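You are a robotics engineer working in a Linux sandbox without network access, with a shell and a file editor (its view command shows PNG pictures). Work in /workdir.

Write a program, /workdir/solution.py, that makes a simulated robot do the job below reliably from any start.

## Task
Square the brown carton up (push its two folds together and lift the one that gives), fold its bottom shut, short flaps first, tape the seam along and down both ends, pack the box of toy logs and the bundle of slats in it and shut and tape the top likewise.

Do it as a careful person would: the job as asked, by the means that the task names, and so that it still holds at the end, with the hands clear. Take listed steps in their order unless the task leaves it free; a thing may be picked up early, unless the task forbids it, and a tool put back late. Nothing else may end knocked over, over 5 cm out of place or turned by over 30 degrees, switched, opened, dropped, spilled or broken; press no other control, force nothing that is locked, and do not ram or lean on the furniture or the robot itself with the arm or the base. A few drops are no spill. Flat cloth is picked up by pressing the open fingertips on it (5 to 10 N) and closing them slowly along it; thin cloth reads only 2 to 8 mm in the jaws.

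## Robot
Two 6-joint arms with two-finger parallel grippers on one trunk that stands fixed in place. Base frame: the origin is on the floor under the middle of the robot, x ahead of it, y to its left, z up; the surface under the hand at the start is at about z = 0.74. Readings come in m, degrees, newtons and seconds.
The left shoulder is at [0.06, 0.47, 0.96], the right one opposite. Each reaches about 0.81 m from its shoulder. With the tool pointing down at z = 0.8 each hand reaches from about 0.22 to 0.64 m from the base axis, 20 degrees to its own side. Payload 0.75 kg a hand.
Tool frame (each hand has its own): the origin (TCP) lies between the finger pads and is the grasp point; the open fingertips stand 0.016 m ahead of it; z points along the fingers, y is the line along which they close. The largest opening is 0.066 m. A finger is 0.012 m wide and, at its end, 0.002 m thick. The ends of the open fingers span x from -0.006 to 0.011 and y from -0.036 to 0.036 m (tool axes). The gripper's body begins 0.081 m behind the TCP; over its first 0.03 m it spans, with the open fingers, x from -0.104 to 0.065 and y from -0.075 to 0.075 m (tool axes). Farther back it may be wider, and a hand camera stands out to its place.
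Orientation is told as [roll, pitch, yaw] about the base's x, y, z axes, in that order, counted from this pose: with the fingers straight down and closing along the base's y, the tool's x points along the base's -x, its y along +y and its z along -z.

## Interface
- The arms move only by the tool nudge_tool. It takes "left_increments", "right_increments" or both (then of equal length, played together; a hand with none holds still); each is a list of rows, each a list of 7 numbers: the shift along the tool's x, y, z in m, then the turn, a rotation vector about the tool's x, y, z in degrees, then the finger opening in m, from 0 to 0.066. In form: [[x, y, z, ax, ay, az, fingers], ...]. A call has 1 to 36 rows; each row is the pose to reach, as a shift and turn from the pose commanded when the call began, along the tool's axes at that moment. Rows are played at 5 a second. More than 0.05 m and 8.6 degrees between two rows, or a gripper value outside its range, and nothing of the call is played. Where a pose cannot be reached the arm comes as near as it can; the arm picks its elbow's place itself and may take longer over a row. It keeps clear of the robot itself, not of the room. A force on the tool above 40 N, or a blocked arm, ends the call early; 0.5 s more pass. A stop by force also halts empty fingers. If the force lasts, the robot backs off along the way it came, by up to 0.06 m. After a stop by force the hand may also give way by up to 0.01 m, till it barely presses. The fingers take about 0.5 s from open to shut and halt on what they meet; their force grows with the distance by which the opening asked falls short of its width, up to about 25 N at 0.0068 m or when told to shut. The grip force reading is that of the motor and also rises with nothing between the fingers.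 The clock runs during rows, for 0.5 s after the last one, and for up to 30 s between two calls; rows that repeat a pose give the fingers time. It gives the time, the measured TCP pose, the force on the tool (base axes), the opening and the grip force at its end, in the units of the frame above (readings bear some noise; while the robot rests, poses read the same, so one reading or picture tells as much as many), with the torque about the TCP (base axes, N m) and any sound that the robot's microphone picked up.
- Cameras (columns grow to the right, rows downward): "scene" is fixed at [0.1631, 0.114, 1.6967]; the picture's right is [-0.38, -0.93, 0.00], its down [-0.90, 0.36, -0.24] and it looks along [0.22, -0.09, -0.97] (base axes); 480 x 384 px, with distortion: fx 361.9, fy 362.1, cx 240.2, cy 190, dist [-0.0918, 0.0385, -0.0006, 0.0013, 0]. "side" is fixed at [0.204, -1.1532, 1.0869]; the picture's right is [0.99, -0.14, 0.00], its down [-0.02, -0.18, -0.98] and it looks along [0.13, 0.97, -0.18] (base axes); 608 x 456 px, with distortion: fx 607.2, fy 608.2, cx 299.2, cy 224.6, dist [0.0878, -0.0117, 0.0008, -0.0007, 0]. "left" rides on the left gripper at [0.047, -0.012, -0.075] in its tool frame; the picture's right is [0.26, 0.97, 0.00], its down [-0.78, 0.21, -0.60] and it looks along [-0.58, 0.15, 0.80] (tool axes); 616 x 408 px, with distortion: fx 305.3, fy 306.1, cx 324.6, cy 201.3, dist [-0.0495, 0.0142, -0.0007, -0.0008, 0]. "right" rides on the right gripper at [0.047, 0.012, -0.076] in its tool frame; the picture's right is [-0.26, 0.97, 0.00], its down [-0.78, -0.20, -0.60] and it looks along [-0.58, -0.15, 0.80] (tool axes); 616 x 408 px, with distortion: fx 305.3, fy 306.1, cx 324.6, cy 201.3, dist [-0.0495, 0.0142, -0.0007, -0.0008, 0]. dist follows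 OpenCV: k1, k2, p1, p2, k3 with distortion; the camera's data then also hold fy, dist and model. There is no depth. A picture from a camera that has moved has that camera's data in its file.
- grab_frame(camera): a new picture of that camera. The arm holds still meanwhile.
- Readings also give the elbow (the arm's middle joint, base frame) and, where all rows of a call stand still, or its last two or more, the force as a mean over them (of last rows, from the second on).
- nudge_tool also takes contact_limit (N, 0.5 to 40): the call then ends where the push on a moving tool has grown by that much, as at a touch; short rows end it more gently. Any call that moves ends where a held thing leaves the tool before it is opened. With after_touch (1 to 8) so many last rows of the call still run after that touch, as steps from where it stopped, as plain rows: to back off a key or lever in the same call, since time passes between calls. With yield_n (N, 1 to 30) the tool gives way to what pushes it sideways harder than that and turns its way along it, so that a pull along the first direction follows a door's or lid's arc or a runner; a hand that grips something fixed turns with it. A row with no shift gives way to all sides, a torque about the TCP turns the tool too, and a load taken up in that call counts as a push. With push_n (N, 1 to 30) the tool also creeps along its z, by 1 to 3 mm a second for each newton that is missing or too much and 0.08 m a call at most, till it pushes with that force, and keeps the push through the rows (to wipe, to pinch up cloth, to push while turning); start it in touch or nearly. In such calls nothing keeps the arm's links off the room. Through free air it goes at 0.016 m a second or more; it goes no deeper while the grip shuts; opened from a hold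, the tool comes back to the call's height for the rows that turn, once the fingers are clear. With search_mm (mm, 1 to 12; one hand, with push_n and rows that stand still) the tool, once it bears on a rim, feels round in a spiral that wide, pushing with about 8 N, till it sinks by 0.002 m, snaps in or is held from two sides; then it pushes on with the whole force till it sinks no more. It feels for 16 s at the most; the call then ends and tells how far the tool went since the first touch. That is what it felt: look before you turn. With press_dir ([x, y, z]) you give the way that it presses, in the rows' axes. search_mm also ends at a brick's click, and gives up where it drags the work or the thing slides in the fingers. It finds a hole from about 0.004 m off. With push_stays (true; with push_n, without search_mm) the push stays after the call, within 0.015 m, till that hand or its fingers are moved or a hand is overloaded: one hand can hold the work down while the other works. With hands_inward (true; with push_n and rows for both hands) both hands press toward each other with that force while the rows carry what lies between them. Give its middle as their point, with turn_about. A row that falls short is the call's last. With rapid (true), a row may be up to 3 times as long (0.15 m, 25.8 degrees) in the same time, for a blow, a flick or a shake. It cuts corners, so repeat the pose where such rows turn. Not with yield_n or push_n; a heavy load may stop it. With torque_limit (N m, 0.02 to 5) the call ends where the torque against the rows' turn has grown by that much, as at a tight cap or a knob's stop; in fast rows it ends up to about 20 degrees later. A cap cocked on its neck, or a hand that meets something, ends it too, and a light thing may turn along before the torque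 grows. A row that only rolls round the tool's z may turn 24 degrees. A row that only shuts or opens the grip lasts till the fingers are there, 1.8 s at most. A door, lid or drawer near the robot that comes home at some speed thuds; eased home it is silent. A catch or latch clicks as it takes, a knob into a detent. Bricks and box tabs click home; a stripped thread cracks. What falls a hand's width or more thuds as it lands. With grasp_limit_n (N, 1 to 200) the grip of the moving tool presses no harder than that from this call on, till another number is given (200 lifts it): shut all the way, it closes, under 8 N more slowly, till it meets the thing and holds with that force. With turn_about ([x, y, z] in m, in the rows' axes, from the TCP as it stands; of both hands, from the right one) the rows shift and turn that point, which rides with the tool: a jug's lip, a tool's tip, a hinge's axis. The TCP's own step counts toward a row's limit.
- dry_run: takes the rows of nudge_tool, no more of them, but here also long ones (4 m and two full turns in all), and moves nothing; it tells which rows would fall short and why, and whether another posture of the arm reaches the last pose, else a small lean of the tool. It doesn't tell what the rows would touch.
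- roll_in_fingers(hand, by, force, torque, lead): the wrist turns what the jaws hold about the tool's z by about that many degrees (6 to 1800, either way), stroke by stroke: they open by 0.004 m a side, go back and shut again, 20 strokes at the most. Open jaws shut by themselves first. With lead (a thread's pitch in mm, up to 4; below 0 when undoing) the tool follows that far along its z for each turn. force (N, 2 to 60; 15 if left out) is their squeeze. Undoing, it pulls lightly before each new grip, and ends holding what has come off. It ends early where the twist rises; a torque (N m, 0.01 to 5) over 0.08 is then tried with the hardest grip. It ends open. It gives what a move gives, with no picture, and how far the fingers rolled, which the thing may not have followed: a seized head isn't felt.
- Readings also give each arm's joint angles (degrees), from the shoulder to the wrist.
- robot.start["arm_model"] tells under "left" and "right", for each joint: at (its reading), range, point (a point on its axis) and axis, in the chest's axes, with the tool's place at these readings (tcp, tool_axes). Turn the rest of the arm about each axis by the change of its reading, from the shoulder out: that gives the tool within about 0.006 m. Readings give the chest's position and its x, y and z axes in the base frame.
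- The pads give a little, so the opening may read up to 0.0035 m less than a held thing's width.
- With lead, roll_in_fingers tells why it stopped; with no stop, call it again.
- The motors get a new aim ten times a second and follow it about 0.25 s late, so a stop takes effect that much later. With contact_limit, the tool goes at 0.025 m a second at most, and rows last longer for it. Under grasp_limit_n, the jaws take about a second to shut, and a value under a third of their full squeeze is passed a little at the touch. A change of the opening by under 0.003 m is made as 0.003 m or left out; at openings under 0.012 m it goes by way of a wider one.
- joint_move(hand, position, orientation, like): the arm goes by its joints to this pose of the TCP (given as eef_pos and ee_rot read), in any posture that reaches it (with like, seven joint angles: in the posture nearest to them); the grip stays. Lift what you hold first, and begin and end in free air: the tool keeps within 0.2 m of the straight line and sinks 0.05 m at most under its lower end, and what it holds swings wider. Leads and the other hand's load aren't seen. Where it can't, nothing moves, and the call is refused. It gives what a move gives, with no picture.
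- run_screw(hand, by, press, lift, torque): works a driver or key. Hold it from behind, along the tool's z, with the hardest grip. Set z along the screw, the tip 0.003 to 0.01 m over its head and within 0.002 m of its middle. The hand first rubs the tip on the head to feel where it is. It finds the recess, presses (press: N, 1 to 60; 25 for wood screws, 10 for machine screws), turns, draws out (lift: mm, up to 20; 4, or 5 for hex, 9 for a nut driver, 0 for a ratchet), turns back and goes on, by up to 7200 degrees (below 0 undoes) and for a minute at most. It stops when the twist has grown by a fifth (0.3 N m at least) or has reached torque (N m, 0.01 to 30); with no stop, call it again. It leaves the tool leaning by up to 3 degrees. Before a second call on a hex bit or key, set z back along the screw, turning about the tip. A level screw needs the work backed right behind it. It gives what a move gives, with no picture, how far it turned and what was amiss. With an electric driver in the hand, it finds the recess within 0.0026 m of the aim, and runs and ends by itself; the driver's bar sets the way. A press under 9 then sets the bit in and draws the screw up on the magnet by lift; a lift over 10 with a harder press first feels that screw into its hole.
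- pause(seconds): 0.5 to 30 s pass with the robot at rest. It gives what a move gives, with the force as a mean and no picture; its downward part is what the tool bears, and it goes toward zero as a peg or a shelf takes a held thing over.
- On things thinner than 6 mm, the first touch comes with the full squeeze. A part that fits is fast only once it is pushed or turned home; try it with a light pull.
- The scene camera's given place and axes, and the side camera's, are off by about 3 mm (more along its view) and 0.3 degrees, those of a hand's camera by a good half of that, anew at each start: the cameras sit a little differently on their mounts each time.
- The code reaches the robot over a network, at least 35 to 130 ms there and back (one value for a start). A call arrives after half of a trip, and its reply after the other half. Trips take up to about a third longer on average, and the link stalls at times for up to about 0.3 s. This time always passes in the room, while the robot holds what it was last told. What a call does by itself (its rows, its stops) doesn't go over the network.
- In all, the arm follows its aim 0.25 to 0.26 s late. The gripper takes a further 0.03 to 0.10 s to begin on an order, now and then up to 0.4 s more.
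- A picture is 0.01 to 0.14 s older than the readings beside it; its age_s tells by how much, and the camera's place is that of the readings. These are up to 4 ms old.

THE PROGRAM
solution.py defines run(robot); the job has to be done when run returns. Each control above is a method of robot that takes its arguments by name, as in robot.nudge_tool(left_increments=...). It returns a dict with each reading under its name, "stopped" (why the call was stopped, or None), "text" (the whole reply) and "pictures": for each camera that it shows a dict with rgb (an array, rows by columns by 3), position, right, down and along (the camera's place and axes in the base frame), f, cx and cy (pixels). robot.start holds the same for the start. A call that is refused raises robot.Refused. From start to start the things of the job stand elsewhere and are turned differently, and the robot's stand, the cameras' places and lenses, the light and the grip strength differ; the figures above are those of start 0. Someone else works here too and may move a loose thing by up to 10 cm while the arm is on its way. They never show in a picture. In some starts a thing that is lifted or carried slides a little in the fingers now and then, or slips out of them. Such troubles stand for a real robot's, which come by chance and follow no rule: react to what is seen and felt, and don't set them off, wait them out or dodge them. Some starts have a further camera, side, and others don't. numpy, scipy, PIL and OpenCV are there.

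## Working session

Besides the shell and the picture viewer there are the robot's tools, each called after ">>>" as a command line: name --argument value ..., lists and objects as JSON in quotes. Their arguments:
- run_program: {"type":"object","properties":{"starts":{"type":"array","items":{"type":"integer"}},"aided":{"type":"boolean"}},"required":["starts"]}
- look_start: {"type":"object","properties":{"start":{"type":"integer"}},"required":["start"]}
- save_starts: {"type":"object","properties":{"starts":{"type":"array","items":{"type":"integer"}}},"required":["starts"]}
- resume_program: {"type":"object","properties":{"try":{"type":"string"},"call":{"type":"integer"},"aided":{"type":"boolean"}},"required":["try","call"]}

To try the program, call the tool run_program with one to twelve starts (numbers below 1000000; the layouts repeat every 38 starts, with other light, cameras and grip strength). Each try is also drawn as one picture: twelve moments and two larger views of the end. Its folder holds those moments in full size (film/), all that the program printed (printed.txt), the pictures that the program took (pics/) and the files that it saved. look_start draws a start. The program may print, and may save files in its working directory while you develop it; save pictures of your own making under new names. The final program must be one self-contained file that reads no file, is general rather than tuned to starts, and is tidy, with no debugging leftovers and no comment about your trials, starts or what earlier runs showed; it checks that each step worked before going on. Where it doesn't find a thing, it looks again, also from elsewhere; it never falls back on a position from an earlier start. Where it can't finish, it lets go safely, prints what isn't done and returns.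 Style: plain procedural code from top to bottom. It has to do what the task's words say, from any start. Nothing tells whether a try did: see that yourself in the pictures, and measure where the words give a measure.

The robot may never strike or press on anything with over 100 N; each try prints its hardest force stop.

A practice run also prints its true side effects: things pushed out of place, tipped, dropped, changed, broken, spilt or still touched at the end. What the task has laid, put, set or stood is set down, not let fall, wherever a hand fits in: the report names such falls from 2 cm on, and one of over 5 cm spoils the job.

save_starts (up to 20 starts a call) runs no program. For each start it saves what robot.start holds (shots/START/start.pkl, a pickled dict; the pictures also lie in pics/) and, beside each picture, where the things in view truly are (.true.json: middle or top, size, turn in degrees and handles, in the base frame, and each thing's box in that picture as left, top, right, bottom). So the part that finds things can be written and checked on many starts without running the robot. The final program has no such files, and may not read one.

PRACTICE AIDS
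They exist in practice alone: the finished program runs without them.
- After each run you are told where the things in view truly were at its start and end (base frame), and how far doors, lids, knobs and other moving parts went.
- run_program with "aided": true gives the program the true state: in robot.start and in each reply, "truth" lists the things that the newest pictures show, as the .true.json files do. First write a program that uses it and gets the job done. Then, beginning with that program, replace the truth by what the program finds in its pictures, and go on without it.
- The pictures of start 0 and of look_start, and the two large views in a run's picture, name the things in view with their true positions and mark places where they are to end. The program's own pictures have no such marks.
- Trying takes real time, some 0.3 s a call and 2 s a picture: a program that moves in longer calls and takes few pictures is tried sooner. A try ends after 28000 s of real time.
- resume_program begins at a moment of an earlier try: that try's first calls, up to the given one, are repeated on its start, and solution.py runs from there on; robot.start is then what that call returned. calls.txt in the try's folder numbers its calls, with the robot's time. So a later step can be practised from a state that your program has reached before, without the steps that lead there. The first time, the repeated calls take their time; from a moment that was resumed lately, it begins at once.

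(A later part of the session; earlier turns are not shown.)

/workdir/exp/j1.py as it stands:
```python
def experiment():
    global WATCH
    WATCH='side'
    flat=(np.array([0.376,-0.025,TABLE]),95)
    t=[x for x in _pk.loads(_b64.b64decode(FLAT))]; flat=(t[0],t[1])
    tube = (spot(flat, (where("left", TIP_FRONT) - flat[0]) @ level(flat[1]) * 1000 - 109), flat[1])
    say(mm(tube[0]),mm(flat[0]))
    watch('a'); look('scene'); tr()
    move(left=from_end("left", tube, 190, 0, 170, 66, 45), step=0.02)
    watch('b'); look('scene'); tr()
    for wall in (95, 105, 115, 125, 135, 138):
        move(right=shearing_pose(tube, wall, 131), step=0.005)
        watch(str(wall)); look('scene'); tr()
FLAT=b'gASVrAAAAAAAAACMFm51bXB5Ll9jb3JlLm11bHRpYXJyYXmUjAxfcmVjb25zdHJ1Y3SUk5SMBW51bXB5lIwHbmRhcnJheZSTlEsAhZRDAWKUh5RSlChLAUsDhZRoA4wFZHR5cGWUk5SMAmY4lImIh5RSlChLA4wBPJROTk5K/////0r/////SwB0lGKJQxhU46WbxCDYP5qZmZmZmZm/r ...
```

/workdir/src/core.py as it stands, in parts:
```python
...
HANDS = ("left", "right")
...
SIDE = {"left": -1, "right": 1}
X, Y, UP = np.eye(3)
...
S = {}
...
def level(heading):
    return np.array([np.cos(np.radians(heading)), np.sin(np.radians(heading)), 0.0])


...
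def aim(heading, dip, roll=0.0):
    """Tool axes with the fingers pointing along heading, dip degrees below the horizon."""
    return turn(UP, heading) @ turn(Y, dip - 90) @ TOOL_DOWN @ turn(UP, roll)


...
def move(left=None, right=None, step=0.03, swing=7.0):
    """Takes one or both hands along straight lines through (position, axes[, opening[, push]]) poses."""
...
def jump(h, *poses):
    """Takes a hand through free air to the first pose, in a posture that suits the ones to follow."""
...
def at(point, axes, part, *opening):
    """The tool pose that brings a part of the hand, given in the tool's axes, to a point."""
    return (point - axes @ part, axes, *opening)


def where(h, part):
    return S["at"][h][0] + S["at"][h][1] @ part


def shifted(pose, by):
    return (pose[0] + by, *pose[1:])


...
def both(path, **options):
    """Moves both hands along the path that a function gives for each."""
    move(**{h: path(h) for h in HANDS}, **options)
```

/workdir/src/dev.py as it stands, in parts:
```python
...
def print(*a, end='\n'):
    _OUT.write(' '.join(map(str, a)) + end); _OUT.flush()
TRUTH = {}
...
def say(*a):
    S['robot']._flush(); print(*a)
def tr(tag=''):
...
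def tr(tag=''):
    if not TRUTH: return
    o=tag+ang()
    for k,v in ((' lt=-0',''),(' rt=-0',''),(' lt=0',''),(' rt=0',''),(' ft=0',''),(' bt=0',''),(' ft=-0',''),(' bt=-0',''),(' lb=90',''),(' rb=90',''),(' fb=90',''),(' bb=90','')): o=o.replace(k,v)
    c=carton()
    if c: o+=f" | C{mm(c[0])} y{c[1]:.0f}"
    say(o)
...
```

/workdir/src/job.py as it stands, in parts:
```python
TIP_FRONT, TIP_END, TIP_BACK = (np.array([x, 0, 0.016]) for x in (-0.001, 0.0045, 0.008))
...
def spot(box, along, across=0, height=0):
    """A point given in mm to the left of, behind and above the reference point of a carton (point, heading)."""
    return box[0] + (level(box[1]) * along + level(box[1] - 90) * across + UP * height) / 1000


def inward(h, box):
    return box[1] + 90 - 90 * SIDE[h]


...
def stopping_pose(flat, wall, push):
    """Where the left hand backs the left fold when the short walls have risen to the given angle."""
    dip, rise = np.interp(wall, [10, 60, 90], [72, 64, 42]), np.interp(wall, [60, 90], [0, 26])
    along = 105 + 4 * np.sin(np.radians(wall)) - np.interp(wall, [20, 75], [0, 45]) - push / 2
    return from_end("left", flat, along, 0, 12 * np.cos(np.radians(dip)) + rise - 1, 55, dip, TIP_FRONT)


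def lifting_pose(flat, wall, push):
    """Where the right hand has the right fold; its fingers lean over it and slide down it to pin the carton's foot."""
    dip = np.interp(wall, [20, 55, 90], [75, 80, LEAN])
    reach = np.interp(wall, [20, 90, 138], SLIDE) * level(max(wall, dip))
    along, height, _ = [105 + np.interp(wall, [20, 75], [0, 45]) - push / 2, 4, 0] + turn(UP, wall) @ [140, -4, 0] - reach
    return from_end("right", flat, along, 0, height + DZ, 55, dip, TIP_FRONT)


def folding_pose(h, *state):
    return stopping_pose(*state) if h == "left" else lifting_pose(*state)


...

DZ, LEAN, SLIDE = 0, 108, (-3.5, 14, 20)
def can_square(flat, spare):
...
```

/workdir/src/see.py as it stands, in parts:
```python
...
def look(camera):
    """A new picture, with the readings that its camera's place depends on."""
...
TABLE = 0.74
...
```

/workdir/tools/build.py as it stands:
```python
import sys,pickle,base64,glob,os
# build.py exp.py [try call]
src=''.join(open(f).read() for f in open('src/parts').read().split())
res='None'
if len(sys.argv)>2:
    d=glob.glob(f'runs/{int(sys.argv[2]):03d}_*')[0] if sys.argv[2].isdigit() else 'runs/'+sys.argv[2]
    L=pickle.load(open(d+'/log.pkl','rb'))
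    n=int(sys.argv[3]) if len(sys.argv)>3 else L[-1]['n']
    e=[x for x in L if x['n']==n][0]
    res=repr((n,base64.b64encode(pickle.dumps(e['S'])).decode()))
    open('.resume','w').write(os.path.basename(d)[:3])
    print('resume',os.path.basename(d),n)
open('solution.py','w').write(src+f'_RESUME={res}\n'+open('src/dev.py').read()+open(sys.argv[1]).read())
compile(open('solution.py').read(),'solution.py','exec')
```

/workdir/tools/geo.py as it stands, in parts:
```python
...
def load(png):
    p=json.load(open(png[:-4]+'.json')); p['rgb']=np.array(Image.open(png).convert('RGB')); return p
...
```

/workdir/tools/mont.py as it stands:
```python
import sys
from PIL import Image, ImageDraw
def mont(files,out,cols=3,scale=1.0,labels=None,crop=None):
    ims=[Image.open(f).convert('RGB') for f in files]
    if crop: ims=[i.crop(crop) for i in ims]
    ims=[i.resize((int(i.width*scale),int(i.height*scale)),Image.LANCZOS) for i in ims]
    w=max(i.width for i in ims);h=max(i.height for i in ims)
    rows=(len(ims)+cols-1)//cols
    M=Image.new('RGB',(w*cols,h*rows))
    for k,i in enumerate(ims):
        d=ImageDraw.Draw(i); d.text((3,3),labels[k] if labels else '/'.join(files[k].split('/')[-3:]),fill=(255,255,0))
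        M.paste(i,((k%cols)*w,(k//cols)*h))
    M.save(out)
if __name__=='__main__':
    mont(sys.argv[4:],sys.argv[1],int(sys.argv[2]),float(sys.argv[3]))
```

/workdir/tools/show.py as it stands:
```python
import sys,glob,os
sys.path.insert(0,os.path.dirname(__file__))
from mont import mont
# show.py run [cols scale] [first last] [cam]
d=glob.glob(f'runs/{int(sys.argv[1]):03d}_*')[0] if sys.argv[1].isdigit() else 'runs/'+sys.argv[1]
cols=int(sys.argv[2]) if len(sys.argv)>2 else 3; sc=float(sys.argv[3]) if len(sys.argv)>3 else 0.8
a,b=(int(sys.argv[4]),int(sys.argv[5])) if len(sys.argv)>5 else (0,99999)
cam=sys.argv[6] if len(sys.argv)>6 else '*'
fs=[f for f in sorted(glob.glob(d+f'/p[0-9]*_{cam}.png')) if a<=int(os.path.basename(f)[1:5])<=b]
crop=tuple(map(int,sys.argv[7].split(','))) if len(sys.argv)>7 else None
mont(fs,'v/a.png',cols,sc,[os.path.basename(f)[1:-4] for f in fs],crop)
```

>>> resume_program --try "067_start0" --call 34 --aided true

```text
start 0: the program ran to its end; ended at 55 s after 9 calls; force stops 0; side effects: order carton is still touched; order carton right is still touched; order carton back is still touched; order carton left is still touched; picture: runs/072_start0/film.png
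truly, at the start (base frame, m): brown carton middle [0.377, -0.025, 0.742], turned -85.0 degrees; box of toy logs middle [0.342, 0.185, 0.761], turned 74.0 degrees; brown carton inside top [0.338, -0.028, 0.813], turned -85.0 degrees; bundle of slats middle [0.563, 0.203, 0.755], turned 174.0 degrees; brown carton back bottom flap middle [0.307, -0.171, 0.751], turned to 0.0 degrees (shut 90.0, open 0.0); brown carton back wall middle [0.388, -0.165, 0.751], turned to 178.0 degrees (shut 90.0, open 0.0); brown carton front bottom flap middle [0.296, -0.032, 0.742], turned to 0.0 degrees (shut 90.0, open 0.0); brown carton right bottom flap middle [0.314, -0.206, 0.744], turned to -0.0 degrees (shut 90.0, open 0.0); brown carton right wall middle [0.391, -0.2, 0.744], turned to 2.0 degrees (shut 90.0, open 0.0); brown carton left bottom flap middle [0.297, 0.004, 0.748], turned to 0.0 degrees (shut 90.0, open 0.0); brown carton left wall middle [0.374, 0.01, 0.748], turned to 2.0 degrees (shut 90.0, open 0.0); brown carton back top flap middle [0.469, -0.158, 0.751], turned to 0.0 degrees (shut 90.0, open 0.0); brown carton right top flap middle [0.468, -0.194, 0.744], turned to -0.0 degrees (shut 90.0, open 0.0); brown carton front top flap middle [0.458, -0.019, 0.742], turned to 0.0 degrees (shut 90.0, open 0.0); brown carton left top flap middle [0.451, 0.016, 0.748], turned to 0.0 degrees (shut 90.0, open 0.0); carton leaflet middle [0.663, -0.061, 0.873], turned -84.0 degrees
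truly, at the end (base frame, m): brown carton middle [0.378, -0.023, 0.755], turned -85.0 degrees; box of toy logs middle [0.342, 0.185, 0.761], turned 74.0 degrees; brown carton inside top [0.338, -0.018, 0.826], turned -85.0 degrees; bundle of slats middle [0.563, 0.203, 0.755], turned 174.0 degrees; brown carton left wall middle [0.375, 0.013, 0.757], turned to 2.3 degrees (shut 90.0, open 0.0); brown carton right wall middle [0.394, -0.196, 0.778], turned to 2.3 degrees (shut 90.0, open 0.0); brown carton left bottom flap middle [0.297, 0.006, 0.757], turned to 0.0 degrees (shut 90.0, open 0.0); brown carton left top flap middle [0.452, 0.02, 0.757], turned to 0.0 degrees (shut 90.0, open 0.0); brown carton right top flap middle [0.471, -0.188, 0.778], turned to -0.0 degrees (shut 90.0, open 0.0); brown carton right bottom flap middle [0.317, -0.202, 0.778], turned to -0.0 degrees (shut 90.0, open 0.0); brown carton back wall middle [0.391, -0.16, 0.781], turned to 177.7 degrees (shut 90.0, open 0.0); brown carton front bottom flap middle [0.297, -0.03, 0.755], turned to -0.0 degrees (shut 90.0, open 0.0); brown carton back top flap middle [0.472, -0.152, 0.781], turned to 0.0 degrees (shut 90.0, open 0.0); brown carton front top flap middle [0.459, -0.015, 0.755], turned to 0.1 degrees (shut 90.0, open 0.0); brown carton back bottom flap middle [0.31, -0.167, 0.781], turned to 0.0 degrees (shut 90.0, open 0.0); red tape gun middle [0.469, -0.409, 0.769], turned -5.0 degrees
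truly, parts that move: brown carton back bottom flap turns from 90 (shut) to 0 (open) degrees: 0 at the start, 0 to 0 on the way, 0 at the end; brown carton back wall turns from 90 (shut) to 0 (open) degrees: 178 at the start, 177.7 to 178 on the way, 177.7 at the end; brown carton front bottom flap turns from 90 (shut) to 0 (open) degrees: 0 at the start, 0 to 0 on the way, -0 at the end; brown carton right bottom flap turns from 90 (shut) to 0 (open) degrees: -0 at the start, -0 to -0 on the way, -0 at the end; brown carton right wall turns from 90 (shut) to 0 (open) degrees: 2 at the start, 2 to 2.3 on the way, 2.3 at the end; brown carton left bottom flap turns from 90 (shut) to 0 (open) degrees: 0 at the start, 0 to 0 on the way, 0 at the end; brown carton left wall turns from 90 (shut) to 0 (open) degrees: 2 at the start, 2 to 2.3 on the way, 2.3 at the end; brown carton back top flap turns from 90 (shut) to 0 (open) degrees: 0 at the start, 0 to 0 on the way, 0 at the end
```

```bash
cd /workdir; cat runs/072_start0/log.txt; python3 tools/show.py 72 6 0.7 0 999 side 150,50,560,400
```

```text
#35 t48 | l [365 101 779] e[-1 0 1] a0.4 F[1 -2 3] w54.0 | r [400 -291 784] e[-1 -1 0] a0.3 F[1 1 4] w54.0
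#36 t50 | l [369 88 758] e[2 2 1] a0.2 F[-5 9 6] w54.0 | r [400 -275 764] e[1 0 0] a0.2 F[-6 -3 3] w54.0
  pic 37 (2, 0) bb=0 fb=0 lb=0 rb=-0 lw=2 | C[382 -92 746] y95
D 353.4 3.6 8.7
#38 t51 | l [371 84 758] e[3 5 1] a0.3 F[-9 16 7] w53.8 | r [401 -276 762] e[3 -8 -1] a0.7 F[-4 -11  4] w54.0
  pic 39 (2, 14) bb=0 fb=0 lb=0 rb=-0 lw=2 | C[384 -94 746] y95
D 350.6 3.5 6.9
#40 t53 | l [371 84 758] e[3 5 1] a0.5 F[2 2 7] w53.6 | r [401 -275 785] e[3 -9 -2] a0.6 F[-1 -10 -6] w54.0
  pic 41 (12, 14) bb=0 fb=-0 lb=0 rb=-0 lw=2 | C[384 -93 758] y95
D 350.6 3.4 30.2
#42 t54 | l [371 85 758] e[4 5 1] a0.5 F[5 1 0] w53.6 | r [401 -272 805] e[4 -11 -2] a0.7 F[1 -11 -6] w54.0
  pic 43 (20, 14) bb=0 fb=-0 lb=0 rb=-0 lw=2 | C[384 -92 768] y95
D 350.1 3.5 49.8
```

View /workdir/v/a.png

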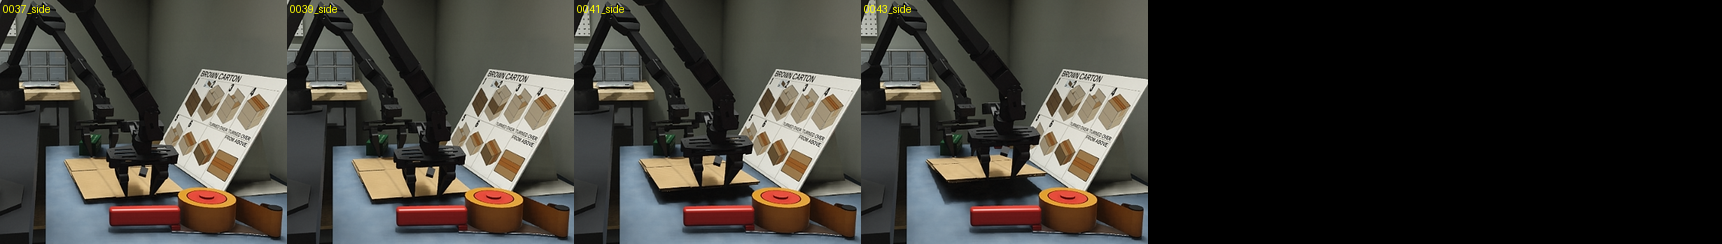

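```bash
cd /workdir; sed -i 's/+ rise - 1, 55/+ rise + DL, 55/; s/^DZ, LEAN, SLIDE = 0, /DL, DZ, LEAN, SLIDE = 0, 0, /' src/job.py
cat > exp/j3.py <<'EOF'
def D(): return np.linalg.norm(where('left',TIP_FRONT)-where('right',TIP_FRONT))*1000
def experiment():
    global WATCH,DZ,DL
    WATCH='side'
    t=[x for x in _pk.loads(_b64.b64decode(FLAT))]; flat=(t[0],t[1])
    for DL,DZ in ((1,-1),(1,1),(3,1),(3,3),(1,3),(-1,1),(1,4.5)):
        say('----',DL,DZ)
        both(lambda h: shifted(folding_pose(h, flat, 2, -30), UP * 0.02))
        both(lambda h: [folding_pose(h, flat, *state) for state in ((2, -30),(2, 0),(2,10))], step=0.005)
        z=[(where(h,TIP_FRONT)[2]*1000-740).round(1) for h in HANDS]; d0=D()
        for push in (14,18,22,26,30):
            both(lambda h: folding_pose(h, flat, 5,push), step=0.005)
            if D()<d0-3: break
        look('side'); S['robot']._pend=None; say(z,'push',push,'D %.1f %.1f'%(d0,D()),TRUTH['brown carton left wall']['now'],S['force'])
        both(lambda h: [folding_pose(h, flat, 2,5),folding_pose(h, flat, 2,-30)], step=0.005)
        look('side'); t=TRUTH['brown carton']; flat=(np.array([*t['centre'][:2],0.74]),t['yaw']%180); tr()
EOF
tail -1 exp/j1.py >> exp/j3.py; python3 tools/build.py exp/j3.py 067_start0 34
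```

```text
resume 067_start0 34
```

>>> resume_program --try "067_start0" --call 34 --aided true

```text
start 0: the program ran to its end; ended at 94 s after 47 calls; force stops 0; side effects: none; picture: runs/073_start0/film.png
truly, at the start (base frame, m): brown carton middle [0.377, -0.025, 0.742], turned -85.0 degrees; box of toy logs middle [0.342, 0.185, 0.761], turned 74.0 degrees; brown carton inside top [0.338, -0.028, 0.813], turned -85.0 degrees; bundle of slats middle [0.563, 0.203, 0.755], turned 174.0 degrees; brown carton back bottom flap middle [0.307, -0.171, 0.751], turned to 0.0 degrees (shut 90.0, open 0.0); brown carton back wall middle [0.388, -0.165, 0.751], turned to 178.0 degrees (shut 90.0, open 0.0); brown carton front bottom flap middle [0.296, -0.032, 0.742], turned to 0.0 degrees (shut 90.0, open 0.0); brown carton right bottom flap middle [0.314, -0.206, 0.744], turned to -0.0 degrees (shut 90.0, open 0.0); brown carton right wall middle [0.391, -0.2, 0.744], turned to 2.0 degrees (shut 90.0, open 0.0); brown carton left bottom flap middle [0.297, 0.004, 0.748], turned to 0.0 degrees (shut 90.0, open 0.0); brown carton left wall middle [0.374, 0.01, 0.748], turned to 2.0 degrees (shut 90.0, open 0.0); brown carton back top flap middle [0.469, -0.158, 0.751], turned to 0.0 degrees (shut 90.0, open 0.0); brown carton right top flap middle [0.468, -0.194, 0.744], turned to -0.0 degrees (shut 90.0, open 0.0); brown carton front top flap middle [0.458, -0.019, 0.742], turned to 0.0 degrees (shut 90.0, open 0.0); brown carton left top flap middle [0.451, 0.016, 0.748], turned to 0.0 degrees (shut 90.0, open 0.0); carton leaflet middle [0.663, -0.061, 0.873], turned -84.0 degrees
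truly, at the end (base frame, m): brown carton middle [0.378, -0.045, 0.742], turned -85.0 degrees; box of toy logs middle [0.343, 0.189, 0.761], turned 74.0 degrees; brown carton inside top [0.339, -0.048, 0.813], turned -85.0 degrees; bundle of slats middle [0.563, 0.203, 0.755], turned 174.0 degrees; brown carton right wall middle [0.394, -0.219, 0.744], turned to 2.0 degrees (shut 90.0, open 0.0); brown carton left wall middle [0.375, -0.01, 0.748], turned to 2.0 degrees (shut 90.0, open 0.0); brown carton right top flap middle [0.471, -0.212, 0.744], turned to 0.1 degrees (shut 90.0, open 0.0); brown carton right bottom flap middle [0.317, -0.226, 0.744], turned to -0.0 degrees (shut 90.0, open 0.0); brown carton back wall middle [0.39, -0.184, 0.751], turned to 178.0 degrees (shut 90.0, open 0.0); brown carton left bottom flap middle [0.298, -0.017, 0.748], turned to 0.0 degrees (shut 90.0, open 0.0); brown carton left top flap middle [0.452, -0.003, 0.748], turned to 0.0 degrees (shut 90.0, open 0.0); red tape gun middle [0.469, -0.409, 0.769], turned -5.0 degrees; brown carton back top flap middle [0.472, -0.177, 0.751], turned to 0.0 degrees (shut 90.0, open 0.0); brown carton back bottom flap middle [0.309, -0.191, 0.751], turned to 0.0 degrees (shut 90.0, open 0.0); brown carton front bottom flap middle [0.297, -0.052, 0.742], turned to 0.0 degrees (shut 90.0, open 0.0); brown carton front top flap middle [0.459, -0.038, 0.742], turned to 0.3 degrees (shut 90.0, open 0.0)
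truly, parts that move: brown carton back bottom flap turns from 90 (shut) to 0 (open) degrees: 0 at the start, 0 to 0 on the way, 0 at the end; brown carton back wall turns from 90 (shut) to 0 (open) degrees: 178 at the start, 175.1 to 178 on the way, 178 at the end; brown carton front bottom flap turns from 90 (shut) to 0 (open) degrees: 0 at the start, 0 to 0 on the way, 0 at the end; brown carton right bottom flap turns from 90 (shut) to 0 (open) degrees: -0 at the start, -0 to -0 on the way, -0 at the end; brown carton right wall turns from 90 (shut) to 0 (open) degrees: 2 at the start, 2 to 4.9 on the way, 2 at the end; brown carton left bottom flap turns from 90 (shut) to 0 (open) degrees: 0 at the start, 0 to 0 on the way, 0 at the end; brown carton left wall turns from 90 (shut) to 0 (open) degrees: 2 at the start, 2 to 4.9 on the way, 2 at the end; brown carton back top flap turns from 90 (shut) to 0 (open) degrees: 0 at the start, 0 to 0 on the way, 0 at the end
```

```bash
cd /workdir; grep -v "^#" runs/073_start0/log.txt | sed 's/np.float64//g; s/array//g'
```

```text
---- 1 -1
[(3.4), (6.5)] push 30 D 350.9 349.7 4.1 {'left': ([-16.8,  30.5,  15.9]), 'right': ([ -2.7, -18.8,   3.7])}
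 bb=0 fb=0 lb=0 rb=-0 lw=2 | C[384 -92 746] y95
---- 1 1
[(3.4), (8.2)] push 14 D 351.4 338.4 2.0 {'left': ([-5.7,  6.7,  4.1]), 'right': ([ 1.1,  0.6, -5.2])}
 bb=0 fb=0 lb=0 rb=-0 lw=2 | C[384 -98 746] y95
---- 3 1
[(8.4), (8.3)] push 14 D 346.9 337.5 2.0 {'left': ([-5.4,  8.3,  4.5]), 'right': ([-0.3, -0.6, -5. ])}
 bb=0 fb=0 lb=0 rb=-0 lw=2 | C[383 -98 746] y95
---- 3 3
[(7.9), (11.8)] push 14 D 344.7 336.5 2.0 {'left': ([-5.8,  7.2,  4.4]), 'right': ([-0.7, -0.6, -5.7])}
 bb=0 fb=0 lb=0 rb=-0 lw=2 | C[383 -98 746] y95
---- 1 3
[(4.8), (11.6)] push 14 D 344.1 337.2 2.0 {'left': ([-5.7,  7.7,  2.2]), 'right': ([ 1.7,  0.5, -6.2])}
 bb=0 fb=0 lb=0 rb=-0 lw=2 | C[ 382 -104  746] y95
---- -1 1
[(3.3), (8.0)] push 18 D 350.9 333.8 2.0 {'left': ([-5.9,  7.1,  3. ]), 'right': ([-3.3, -1.7, -1.7])}
 bb=0 fb=0 lb=0 rb=-0 lw=2 | C[ 384 -110  746] y95
---- 1 4.5
[(4.8), (13.0)] push 14 D 341.2 336.2 2.0 {'left': ([-6. ,  7.9,  3.5]), 'right': ([ 2.2,  0.8, -4.9])}
 bb=0 fb=0 lb=0 rb=-0 lw=2 | C[ 384 -114  746] y95
```

```bash
cd /workdir; cat > exp/j3.py <<'EOF'
def D(): return np.linalg.norm(where('left',TIP_FRONT)-where('right',TIP_FRONT))*1000
def experiment():
    global WATCH,DZ,DL
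    WATCH='side'
    t=[x for x in _pk.loads(_b64.b64decode(FLAT))]; flat=(t[0],t[1])
    for DL,DZ in ((1,-1),(1,-2.5),(1,-4),(1,-5.5),(1,-7),(2,-3)):
        say('----',DL,DZ)
        both(lambda h: shifted(folding_pose(h, flat, 2, -30), UP * 0.02))
        both(lambda h: [folding_pose(h, flat, *state) for state in ((2, -30),(2, 0),(2,14))], step=0.005)
        z=[float((where(h,TIP_FRONT)[2]*1000-740).round(1)) for h in HANDS]; o=f'{z} D{D():.1f}'
        for push in (14,18,22,26,30):
            both(lambda h: folding_pose(h, flat, 12,push), step=0.005)
            look('side'); w=TRUTH['brown carton left wall']['now']; o+=f" | p{push} w{w} D{D():.1f} F{np.linalg.norm(S['force']['left']):.0f},{np.linalg.norm(S['force']['right']):.0f}"
            if w>11 or D()<343: break
        say(o)
        both(lambda h: [folding_pose(h, flat, 12,8),folding_pose(h, flat, 2,8),folding_pose(h, flat, 2,-30)], step=0.005)
        look('side'); t=TRUTH['brown carton']; flat=(np.array([*t['centre'][:2],0.74]),t['yaw']%180); tr()
EOF
tail -1 exp/j1.py >> exp/j3.py; python3 tools/build.py exp/j3.py 067_start0 34
```

```text
resume 067_start0 34
```

>>> resume_program --try "067_start0" --call 34 --aided true

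```text
start 0: the program ran to its end; ended at 115 s after 80 calls; force stops 0; side effects: order logs is still touched; picture: runs/074_start0/film.png
truly, at the start (base frame, m): brown carton middle [0.377, -0.025, 0.742], turned -85.0 degrees; box of toy logs middle [0.342, 0.185, 0.761], turned 74.0 degrees; brown carton inside top [0.338, -0.028, 0.813], turned -85.0 degrees; bundle of slats middle [0.563, 0.203, 0.755], turned 174.0 degrees; brown carton back bottom flap middle [0.307, -0.171, 0.751], turned to 0.0 degrees (shut 90.0, open 0.0); brown carton back wall middle [0.388, -0.165, 0.751], turned to 178.0 degrees (shut 90.0, open 0.0); brown carton front bottom flap middle [0.296, -0.032, 0.742], turned to 0.0 degrees (shut 90.0, open 0.0); brown carton right bottom flap middle [0.314, -0.206, 0.744], turned to -0.0 degrees (shut 90.0, open 0.0); brown carton right wall middle [0.391, -0.2, 0.744], turned to 2.0 degrees (shut 90.0, open 0.0); brown carton left bottom flap middle [0.297, 0.004, 0.748], turned to 0.0 degrees (shut 90.0, open 0.0); brown carton left wall middle [0.374, 0.01, 0.748], turned to 2.0 degrees (shut 90.0, open 0.0); brown carton back top flap middle [0.469, -0.158, 0.751], turned to 0.0 degrees (shut 90.0, open 0.0); brown carton right top flap middle [0.468, -0.194, 0.744], turned to -0.0 degrees (shut 90.0, open 0.0); brown carton front top flap middle [0.458, -0.019, 0.742], turned to 0.0 degrees (shut 90.0, open 0.0); brown carton left top flap middle [0.451, 0.016, 0.748], turned to 0.0 degrees (shut 90.0, open 0.0); carton leaflet middle [0.663, -0.061, 0.873], turned -84.0 degrees
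truly, at the end (base frame, m): brown carton middle [0.376, -0.01, 0.742], turned -84.0 degrees; box of toy logs middle [0.344, 0.198, 0.761], turned 73.0 degrees; brown carton inside top [0.337, -0.015, 0.813], turned -84.0 degrees; bundle of slats middle [0.563, 0.203, 0.755], turned 174.0 degrees; brown carton left wall middle [0.372, 0.025, 0.748], turned to 2.0 degrees (shut 90.0, open 0.0); brown carton right wall middle [0.395, -0.185, 0.744], turned to 2.0 degrees (shut 90.0, open 0.0); brown carton left bottom flap middle [0.295, 0.016, 0.748], turned to 0.0 degrees (shut 90.0, open 0.0); brown carton right bottom flap middle [0.318, -0.193, 0.744], turned to 0.0 degrees (shut 90.0, open 0.0); brown carton left top flap middle [0.449, 0.033, 0.748], turned to -0.1 degrees (shut 90.0, open 0.0); brown carton right top flap middle [0.472, -0.176, 0.744], turned to 0.1 degrees (shut 90.0, open 0.0); brown carton back wall middle [0.391, -0.149, 0.751], turned to 178.0 degrees (shut 90.0, open 0.0); brown carton back bottom flap middle [0.31, -0.158, 0.75], turned to 0.1 degrees (shut 90.0, open 0.0); brown carton front bottom flap middle [0.295, -0.019, 0.742], turned to 0.2 degrees (shut 90.0, open 0.0); brown carton front top flap middle [0.457, -0.002, 0.742], turned to 0.3 degrees (shut 90.0, open 0.0); brown carton back top flap middle [0.472, -0.141, 0.75], turned to 0.1 degrees (shut 90.0, open 0.0); red tape gun middle [0.469, -0.409, 0.769], turned -5.0 degrees
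truly, parts that move: brown carton back bottom flap turns from 90 (shut) to 0 (open) degrees: 0 at the start, 0 to 0.1 on the way, 0.1 at the end; brown carton back wall turns from 90 (shut) to 0 (open) degrees: 178 at the start, 168.1 to 178 on the way, 178 at the end; brown carton front bottom flap turns from 90 (shut) to 0 (open) degrees: 0 at the start, 0 to 0.2 on the way, 0.2 at the end; brown carton right bottom flap turns from 90 (shut) to 0 (open) degrees: -0 at the start, -0 to -0 on the way, 0 at the end; brown carton right wall turns from 90 (shut) to 0 (open) degrees: 2 at the start, 2 to 11.9 on the way, 2 at the end; brown carton left bottom flap turns from 90 (shut) to 0 (open) degrees: 0 at the start, 0 to 0 on the way, 0 at the end; brown carton left wall turns from 90 (shut) to 0 (open) degrees: 2 at the start, 2 to 11.9 on the way, 2 at the end; brown carton back top flap turns from 90 (shut) to 0 (open) degrees: 0 at the start, 0 to 0.1 on the way, 0.1 at the end
```

```bash
cd /workdir; grep -v "^#" runs/074_start0/log.txt | sed 's/np.float64//g; s/array//g'
```

```text
---- 1 -1
[3.3, 6.6] D350.8 | p14 w2.2 D350.9 F6,10 | p18 w2.2 D350.7 F21,12 | p22 w11.9 D349.0 F24,14
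 bb=0 fb=0 lb=0 rb=-0 lw=2 | C[384 -92 746] y95
---- 1 -2.5
[3.4, 6.4] D350.8 | p14 w2.0 D350.8 F8,10 | p18 w2.5 D350.6 F24,10 | p22 w10.9 D349.3 F28,14 | p26 w11.0 D348.7 F30,18 | p30 w10.6 D349.0 F32,20
 bb=0 fb=0 lb=0 rb=-0 lw=2 | C[386 -90 746] y95
---- 1 -4
[3.6, 2.8] D350.9 | p14 w2.0 D350.4 F6,11 | p18 w2.0 D350.1 F20,11 | p22 w2.0 D349.9 F25,16 | p26 w2.0 D349.9 F28,18 | p30 w2.0 D350.0 F33,20
 bb=0 fb=0 lb=0 rb=-0 lw=2 | C[384 -88 746] y95
---- 1 -5.5
[3.3, 1.6] D350.9 | p14 w2.0 D350.5 F7,10 | p18 w2.0 D350.3 F22,13 | p22 w2.0 D350.1 F26,15 | p26 w2.0 D350.0 F29,18 | p30 w2.0 D349.8 F33,20
 bb=0 fb=0 lb=0 rb=-0 lw=2 | C[384 -86 746] y95
---- 1 -7
[3.5, 1.6] D351.0 | p14 w2.0 D350.1 F7,12 | p18 w2.0 D350.1 F23,11 | p22 w2.0 D349.8 F26,13 | p26 w2.0 D349.9 F30,20 | p30 w2.0 D350.3 F35,22
 bb=0 fb=0 lb=0 rb=-0 lw=2 | C[383 -84 746] y95
---- 2 -3
[8.0, 4.2] D347.0 | p14 w2.0 D346.7 F9,10 | p18 w2.0 D346.5 F23,11 | p22 w2.0 D345.9 F27,14 | p26 w2.0 D345.6 F32,18 | p30 w2.0 D345.4 F33,21
 bb=0 fb=0 lb=0 rb=0 lw=2 | C[384 -80 746] y96
```

```bash
cd /workdir; python3 - <<'EOF'
s=open('src/job.py').read()
s=s.replace("""    dip = np.interp(wall, [20, 55, 90], [75, 80, LEAN])""","""    dip = np.interp(wall, [20, 55, 90], [LEAN0, LEAN0, LEAN])""")
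s=s.replace("DL, DZ, LEAN, SLIDE = 0, 0, 108, (-3.5, 14, 20)","DL, DZ, LEAN0, LEAN, SLIDE = 0, 0, 100, 108, (2, 20, 35)")
open('src/job.py','w').write(s)
s=open('exp/j3.py').read()
s=s.replace("DZ,DL\n","DZ,DL,LEAN0\n").replace("for DL,DZ in ((1,-1),(1,-2.5),(1,-4),(1,-5.5),(1,-7),(2,-3)):","for DL,DZ,LEAN0 in ((0,0,100),(0,3,100),(0,1,108),(0,1,95),(-1.5,1,100)):").replace("say('----',DL,DZ)","say('----',DL,DZ,LEAN0)")
open('exp/j3.py','w').write(s)
EOF
python3 tools/build.py exp/j3.py 067_start0 34
```

```text
resume 067_start0 34
```

>>> resume_program --try "067_start0" --call 34 --aided true

```text
start 0: the program ran to its end; ended at 106 s after 70 calls; force stops 0; side effects: order logs is still touched; picture: runs/075_start0/film.png
truly, at the start (base frame, m): brown carton middle [0.377, -0.025, 0.742], turned -85.0 degrees; box of toy logs middle [0.342, 0.185, 0.761], turned 74.0 degrees; brown carton inside top [0.338, -0.028, 0.813], turned -85.0 degrees; bundle of slats middle [0.563, 0.203, 0.755], turned 174.0 degrees; brown carton back bottom flap middle [0.307, -0.171, 0.751], turned to 0.0 degrees (shut 90.0, open 0.0); brown carton back wall middle [0.388, -0.165, 0.751], turned to 178.0 degrees (shut 90.0, open 0.0); brown carton front bottom flap middle [0.296, -0.032, 0.742], turned to 0.0 degrees (shut 90.0, open 0.0); brown carton right bottom flap middle [0.314, -0.206, 0.744], turned to -0.0 degrees (shut 90.0, open 0.0); brown carton right wall middle [0.391, -0.2, 0.744], turned to 2.0 degrees (shut 90.0, open 0.0); brown carton left bottom flap middle [0.297, 0.004, 0.748], turned to 0.0 degrees (shut 90.0, open 0.0); brown carton left wall middle [0.374, 0.01, 0.748], turned to 2.0 degrees (shut 90.0, open 0.0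); brown carton back top flap middle [0.469, -0.158, 0.751], turned to 0.0 degrees (shut 90.0, open 0.0); brown carton right top flap middle [0.468, -0.194, 0.744], turned to -0.0 degrees (shut 90.0, open 0.0); brown carton front top flap middle [0.458, -0.019, 0.742], turned to 0.0 degrees (shut 90.0, open 0.0); brown carton left top flap middle [0.451, 0.016, 0.748], turned to 0.0 degrees (shut 90.0, open 0.0); carton leaflet middle [0.663, -0.061, 0.873], turned -84.0 degrees
truly, at the end (base frame, m): brown carton middle [0.373, -0.012, 0.742], turned -84.0 degrees; box of toy logs middle [0.344, 0.195, 0.761], turned 74.0 degrees; brown carton inside top [0.333, -0.017, 0.813], turned -84.0 degrees; bundle of slats middle [0.563, 0.203, 0.755], turned 174.0 degrees; brown carton right wall middle [0.391, -0.187, 0.744], turned to 2.0 degrees (shut 90.0, open 0.0); brown carton left wall middle [0.369, 0.023, 0.748], turned to 2.0 degrees (shut 90.0, open 0.0); brown carton right top flap middle [0.468, -0.178, 0.744], turned to 0.1 degrees (shut 90.0, open 0.0); brown carton right bottom flap middle [0.314, -0.195, 0.744], turned to -0.0 degrees (shut 90.0, open 0.0); brown carton left bottom flap middle [0.292, 0.014, 0.748], turned to 0.0 degrees (shut 90.0, open 0.0); brown carton back wall middle [0.387, -0.151, 0.751], turned to 178.0 degrees (shut 90.0, open 0.0); brown carton left top flap middle [0.446, 0.031, 0.748], turned to -0.1 degrees (shut 90.0, open 0.0); brown carton back top flap middle [0.468, -0.143, 0.751], turned to 0.0 degrees (shut 90.0, open 0.0); brown carton back bottom flap middle [0.306, -0.16, 0.751], turned to 0.0 degrees (shut 90.0, open 0.0); brown carton front bottom flap middle [0.292, -0.021, 0.742], turned to 0.0 degrees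 (shut 90.0, open 0.0); brown carton front top flap middle [0.453, -0.004, 0.742], turned to 0.6 degrees (shut 90.0, open 0.0); red tape gun middle [0.469, -0.409, 0.769], turned -5.0 degrees
truly, parts that move: brown carton back bottom flap turns from 90 (shut) to 0 (open) degrees: 0 at the start, 0 to 0 on the way, 0 at the end; brown carton back wall turns from 90 (shut) to 0 (open) degrees: 178 at the start, 178 to 178 on the way, 178 at the end; brown carton front bottom flap turns from 90 (shut) to 0 (open) degrees: 0 at the start, 0 to 0.1 on the way, 0 at the end; brown carton right bottom flap turns from 90 (shut) to 0 (open) degrees: -0 at the start, -0 to -0 on the way, -0 at the end; brown carton right wall turns from 90 (shut) to 0 (open) degrees: 2 at the start, 2 to 2 on the way, 2 at the end; brown carton left bottom flap turns from 90 (shut) to 0 (open) degrees: 0 at the start, 0 to 0 on the way, 0 at the end; brown carton left wall turns from 90 (shut) to 0 (open) degrees: 2 at the start, 2 to 2 on the way, 2 at the end; brown carton back top flap turns from 90 (shut) to 0 (open) degrees: 0 at the start, 0 to 0 on the way, 0 at the end
```

```bash
cd /workdir; grep -v "^#" runs/075_start0/log.txt | sed 's/np.float64//g; s/array//g'
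```

```text
---- 0 0 100
[3.3, 3.5] D354.7 | p14 w2.0 D354.1 F10,11 | p18 w2.0 D354.1 F27,17 | p22 w2.0 D353.6 F29,19 | p26 w2.0 D353.6 F34,22 | p30 w2.0 D353.6 F38,24
 bb=0 fb=-0 lb=0 rb=-0 lw=2 | C[382 -92 746] y95
---- 0 3 100
[3.5, 6.2] D352.8 | p14 w2.0 D352.3 F8,10 | p18 w2.0 D352.3 F24,13 | p22 w2.0 D352.4 F28,20 | p26 w2.0 D352.4 F30,22 | p30 w2.0 D352.1 F36,23
 bb=0 fb=-0 lb=0 rb=-0 lw=2 | C[382 -90 746] y95
---- 0 1 108
[3.4, 4.9] D354.9 | p14 w2.0 D354.4 F9,9 | p18 w2.0 D354.3 F24,16 | p22 w2.0 D354.3 F28,20 | p26 w2.0 D354.2 F31,22 | p30 w2.0 D354.0 F35,23
 bb=0 fb=0 lb=0 rb=-0 lw=2 | C[382 -86 746] y95
---- 0 1 95
[3.6, 5.2] D352.7 | p14 w2.0 D352.2 F9,11 | p18 w2.0 D352.4 F24,14 | p22 w2.0 D352.0 F27,19 | p26 w2.0 D351.9 F33,23 | p30 w2.0 D352.0 F32,24
 bb=0 fb=0 lb=0 rb=-0 ft=1 lw=2 | C[381 -84 746] y96
---- -1.5 1 100
[3.5, 4.2] D354.2 | p14 w2.0 D353.7 F9,12 | p18 w2.0 D353.7 F29,16 | p22 w2.0 D353.3 F31,21 | p26 w2.0 D353.2 F35,21 | p30 w2.0 D353.2 F39,23
 bb=0 fb=0 lb=0 rb=-0 ft=1 lw=2 | C[380 -82 746] y96
```

```bash
cd /workdir; cat > exp/j4.py <<'EOF'
def experiment():
    P=np.array([0.36,-0.32,TABLE])
    for dip in (50,60,70,76,82,88,94,100,106,112,120):
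        R=aim(95,dip); low=min((R@np.array([x,0,0.016]))[2] for x in (-0.001,0.011))
        move(right=(P+UP*(0.012-low),R,0.03),step=0.02)
        move(right=[(P+UP*(-0.004-low),R,0.03)]*2,step=0.004)
        p,A=S['at']['right']; S['robot']._pend=None
        say(dip,'%.2f %.2f %.2f'%((p[2]-TABLE)*1000,np.degrees(np.arctan2(-A[2,2],A[:,2]@level(95))),np.degrees(np.arcsin(A[2,1]))),S['force']['right'])
        move(right=(P+UP*(0.012-low),R,0.03),step=0.02)
EOF
python3 tools/build.py exp/j4.py 067_start0 34
```

```text
resume 067_start0 34
```

>>> resume_program --try "067_start0" --call 34

```text
start 0: the program ran to its end; ended at 84 s after 33 calls; force stops 0; side effects: none; picture: runs/076_start0/film.png
truly, at the start (base frame, m): brown carton middle [0.377, -0.025, 0.742], turned -85.0 degrees; box of toy logs middle [0.342, 0.185, 0.761], turned 74.0 degrees; brown carton inside top [0.338, -0.028, 0.813], turned -85.0 degrees; bundle of slats middle [0.563, 0.203, 0.755], turned 174.0 degrees; brown carton back bottom flap middle [0.307, -0.171, 0.751], turned to 0.0 degrees (shut 90.0, open 0.0); brown carton back wall middle [0.388, -0.165, 0.751], turned to 178.0 degrees (shut 90.0, open 0.0); brown carton front bottom flap middle [0.296, -0.032, 0.742], turned to 0.0 degrees (shut 90.0, open 0.0); brown carton right bottom flap middle [0.314, -0.206, 0.744], turned to -0.0 degrees (shut 90.0, open 0.0); brown carton right wall middle [0.391, -0.2, 0.744], turned to 2.0 degrees (shut 90.0, open 0.0); brown carton left bottom flap middle [0.297, 0.004, 0.748], turned to 0.0 degrees (shut 90.0, open 0.0); brown carton left wall middle [0.374, 0.01, 0.748], turned to 2.0 degrees (shut 90.0, open 0.0); brown carton back top flap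 middle [0.469, -0.158, 0.751], turned to 0.0 degrees (shut 90.0, open 0.0); brown carton right top flap middle [0.468, -0.194, 0.744], turned to -0.0 degrees (shut 90.0, open 0.0); brown carton front top flap middle [0.458, -0.019, 0.742], turned to 0.0 degrees (shut 90.0, open 0.0); brown carton left top flap middle [0.451, 0.016, 0.748], turned to 0.0 degrees (shut 90.0, open 0.0); carton leaflet middle [0.663, -0.061, 0.873], turned -84.0 degrees
truly, at the end (base frame, m): brown carton middle [0.377, -0.025, 0.742], turned -85.0 degrees; box of toy logs middle [0.342, 0.185, 0.761], turned 74.0 degrees; brown carton inside top [0.338, -0.028, 0.813], turned -85.0 degrees; bundle of slats middle [0.563, 0.203, 0.755], turned 174.0 degrees; brown carton right bottom flap middle [0.314, -0.206, 0.744], turned to -0.0 degrees (shut 90.0, open 0.0); brown carton right wall middle [0.391, -0.2, 0.744], turned to 2.0 degrees (shut 90.0, open 0.0); brown carton left wall middle [0.374, 0.01, 0.748], turned to 2.0 degrees (shut 90.0, open 0.0); brown carton back wall middle [0.388, -0.165, 0.751], turned to 178.0 degrees (shut 90.0, open 0.0); brown carton back bottom flap middle [0.307, -0.171, 0.751], turned to 0.0 degrees (shut 90.0, open 0.0); brown carton left bottom flap middle [0.297, 0.004, 0.748], turned to 0.0 degrees (shut 90.0, open 0.0); red tape gun middle [0.474, -0.409, 0.769], turned -5.0 degrees; brown carton right top flap middle [0.468, -0.194, 0.744], turned to -0.0 degrees (shut 90.0, open 0.0); brown carton left top flap middle [0.451, 0.016, 0.748], turned to 0.0 degrees (shut 90.0, open 0.0); brown carton front bottom flap middle [0.296, -0.032, 0.742], turned to 0.0 degrees (shut 90.0, open 0.0); brown carton back top flap middle [0.469, -0.158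, 0.751], turned to 0.0 degrees (shut 90.0, open 0.0); brown carton front top flap middle [0.458, -0.019, 0.742], turned to 0.0 degrees (shut 90.0, open 0.0)
truly, parts that move: brown carton back bottom flap turns from 90 (shut) to 0 (open) degrees: 0 at the start, 0 to 0 on the way, 0 at the end; brown carton back wall turns from 90 (shut) to 0 (open) degrees: 178 at the start, 178 to 178 on the way, 178 at the end; brown carton front bottom flap turns from 90 (shut) to 0 (open) degrees: 0 at the start, 0 to 0 on the way, 0 at the end; brown carton right bottom flap turns from 90 (shut) to 0 (open) degrees: -0 at the start, -0 to -0 on the way, -0 at the end; brown carton right wall turns from 90 (shut) to 0 (open) degrees: 2 at the start, 2 to 2 on the way, 2 at the end; brown carton left bottom flap turns from 90 (shut) to 0 (open) degrees: 0 at the start, 0 to 0 on the way, 0 at the end; brown carton left wall turns from 90 (shut) to 0 (open) degrees: 2 at the start, 2 to 2 on the way, 2 at the end; brown carton back top flap turns from 90 (shut) to 0 (open) degrees: 0 at the start, 0 to 0 on the way, 0 at the end
```

```bash
cd /workdir; grep -v "^#" runs/076_start0/log.txt; python3 - <<'EOF'
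from PIL import Image
im=Image.open('/workdir/start0/pics/000_side.png'); print(im.size)
Image.open('/workdir/shots/0/pics/000_side.png').crop((240,120,400,240)).resize((1280,960),Image.BICUBIC).save('/workdir/v/a.png')
EOF
```

```text
50 19.17 49.90 0.14 [-10.   -1.5  15.8]
60 17.36 60.04 -0.15 [-8.7 -4.2 12.2]
70 17.35 69.85 -0.36 [-5.1 -3.9 11. ]
76 16.74 76.00 -0.16 [-5.9 -4.6 11.9]
82 16.04 81.99 0.07 [-10.3  -6.1  13.9]
88 15.46 87.85 -0.28 [-6.7 -5.7 11.7]
94 15.05 94.19 0.15 [-9.3 -6.5 16.1]
100 15.50 99.86 -0.44 [-3.  -2.9 11.3]
106 15.65 105.89 -0.51 [-5.8 -4.5 11.6]
112 15.11 112.19 -0.17 [-7.2 -4.1 12.4]
120 14.51 119.80 -0.34 [-5.  -4.9 11.1]
(608, 456)
```

View /workdir/v/a.png

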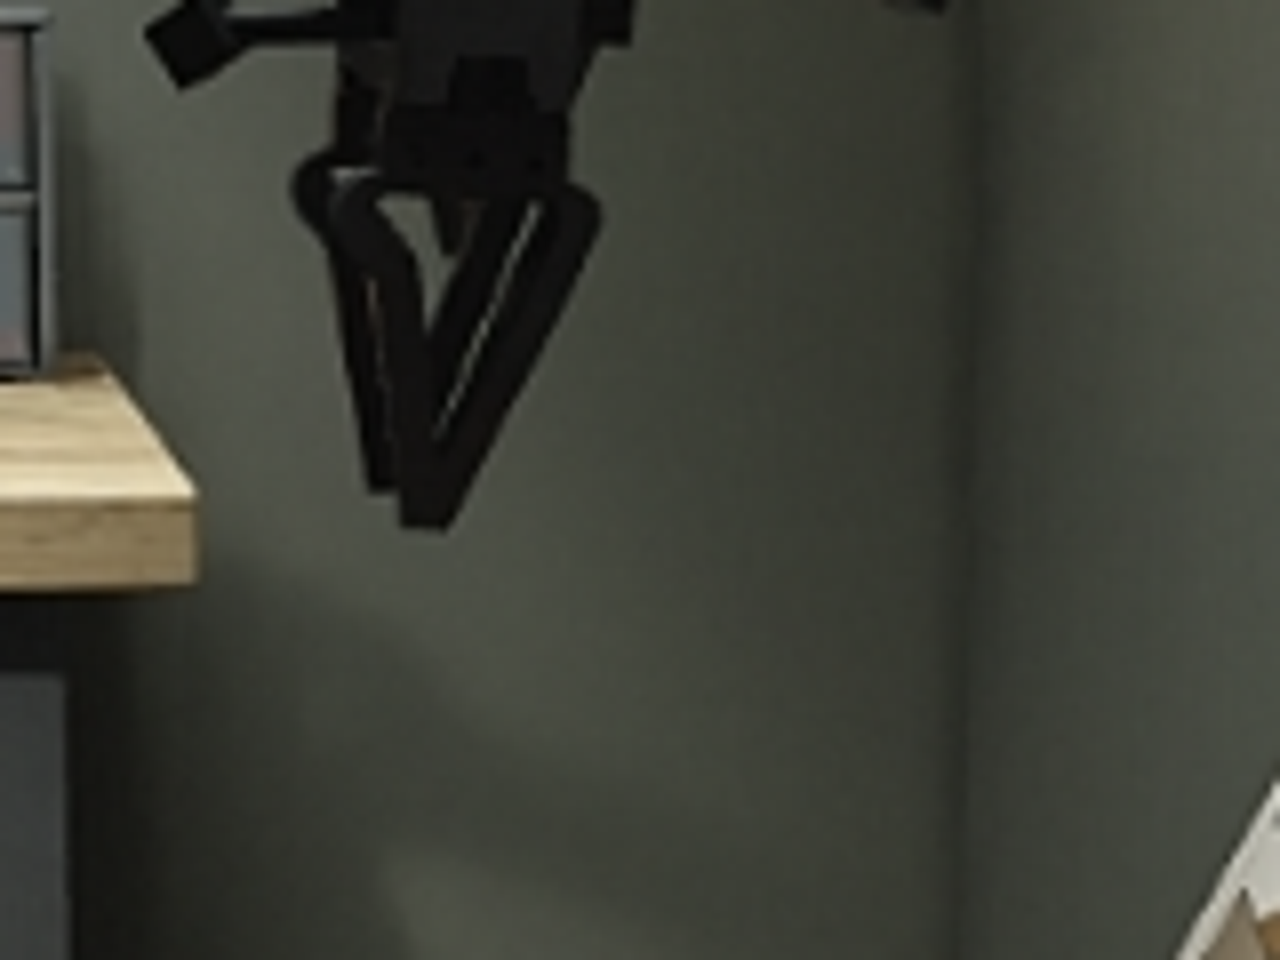

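```bash
cd /workdir; python3 - <<'EOF'
import pickle
for s in (5,28,10,32):
    L=pickle.load(open(f'/workdir/runs/067_start{s}/log.pkl','rb'))
    print(s,[(t['name'][-8:],t['centre'],t['yaw']) for e in L if e['n']==27 for t in e['reply']['truth'] if t['name'] in('brown carton','box of toy logs','bundle of slats','red tape gun')])
EOF
cat > exp/j5.py <<'EOF'
FR,BK=np.array([-0.003,0,0.016]),np.array([0.009,0,0.016])
def D(P): return np.linalg.norm(where('left',P['left'])-where('right',P['right']))*1000
def experiment():
    look('scene'); look('left'); look('right')
    t=TRUTH['brown carton']; flat=(np.array([*t['centre'][:2],0.74]),t['yaw']%180)
    for L,R in CASES:
        C=dict(left=L,right=R); P={h:{0:FR,180:BK,90:np.array([0.003,0.002,0.016])}[C[h][1]] for h in HANDS}
        def pose(h,wall,push,up=0):
            dip,roll,dz=C[h]; z=max((4 if roll==90 else 12)*np.cos(np.radians(dip)),0)+dz+up
            if h=='left': a=105-push/2
            else: a=105+140*np.cos(np.radians(wall))-push/2; z+=140*(np.sin(np.radians(wall))-np.sin(np.radians(2)))
            return at(spot(flat,-SIDE[h]*a,0,z),aim(inward(h,flat),dip,roll),P[h],0.0 if roll==90 else 0.055)
        try:
            for h in HANDS: jump(h,pose(h,2,-24,120),pose(h,2,0))
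        except Unfinished as e:
            say(L,R,e); continue
        both(lambda h: pose(h, 2, -24,20))
        both(lambda h: [pose(h, *state) for state in ((2, -24),(2, 0),(2,10))], step=0.005)
        z=[float((where(h,P[h])[2]*1000-740).round(1)) for h in HANDS]; o=f'{L} {R} {z} D{D(P):.1f}'
        for push in (10,14,18,22,26):
            both(lambda h: pose(h, 12,push), step=0.005)
            look('scene'); w=[TRUTH[n]['now'] for n in ('brown carton left wall','brown carton right wall') if n in TRUTH['_new']]
            w=w[0] if w else 180-TRUTH['brown carton back wall']['now']
            o+=f" | p{push} w{w:.1f} D{D(P):.1f} F{np.linalg.norm(S['force']['left']):.0f},{np.linalg.norm(S['force']['right']):.0f}"
            if w>8 or D(P)<338: break
        say(o)
        both(lambda h: [pose(h, 12,8),pose(h, 2,8),pose(h, 2,-24)], step=0.005)
        both(lambda h: pose(h, 2, -24,120))
        look('scene');look('left'); t=TRUTH['brown carton']; flat=(np.array([*t['centre'][:2],0.74]),t['yaw']%180)
CASES=[((72,0,-1),(50,0,-1)),((60,0,-1),(50,0,-1)),((50,90,-1),(50,0,-1)),((72,180,-1),(50,0,-1)),((72,180,-1),(60,0,-1)),((72,180,-1),(75,0,1)),((72,180,-1),(95,0,1)),((72,180,-1),(58,180,-1))]
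EOF
python3 tools/build.py exp/j5.py 067_start5 34
```

```text
5 [('n carton', [0.414, -0.074, 0.742], -90.0), ('toy logs', [0.32, 0.132, 0.761], 108.0), ('of slats', [0.465, 0.156, 0.755], -12.0), ('tape gun', [0.442, -0.448, 0.769], 11.0)]
28 [('n carton', [0.379, -0.077, 0.742], -91.0), ('toy logs', [0.391, 0.114, 0.761], 5.0), ('of slats', [0.544, 0.119, 0.755], -123.0), ('tape gun', [0.523, -0.456, 0.769], 3.0)]
10 [('n carton', [0.487, -0.06, 0.742], -90.0), ('toy logs', [0.408, 0.164, 0.761], -151.0), ('of slats', [0.603, 0.158, 0.755], 6.0), ('tape gun', [0.506, -0.414, 0.769], 0.0)]
32 [('n carton', [0.486, -0.078, 0.742], -92.0), ('toy logs', [0.397, 0.136, 0.761], 109.0), ('of slats', [0.575, 0.123, 0.755], -20.0), ('tape gun', [0.563, -0.412, 0.769], -1.0)]
resume 067_start5 34
```

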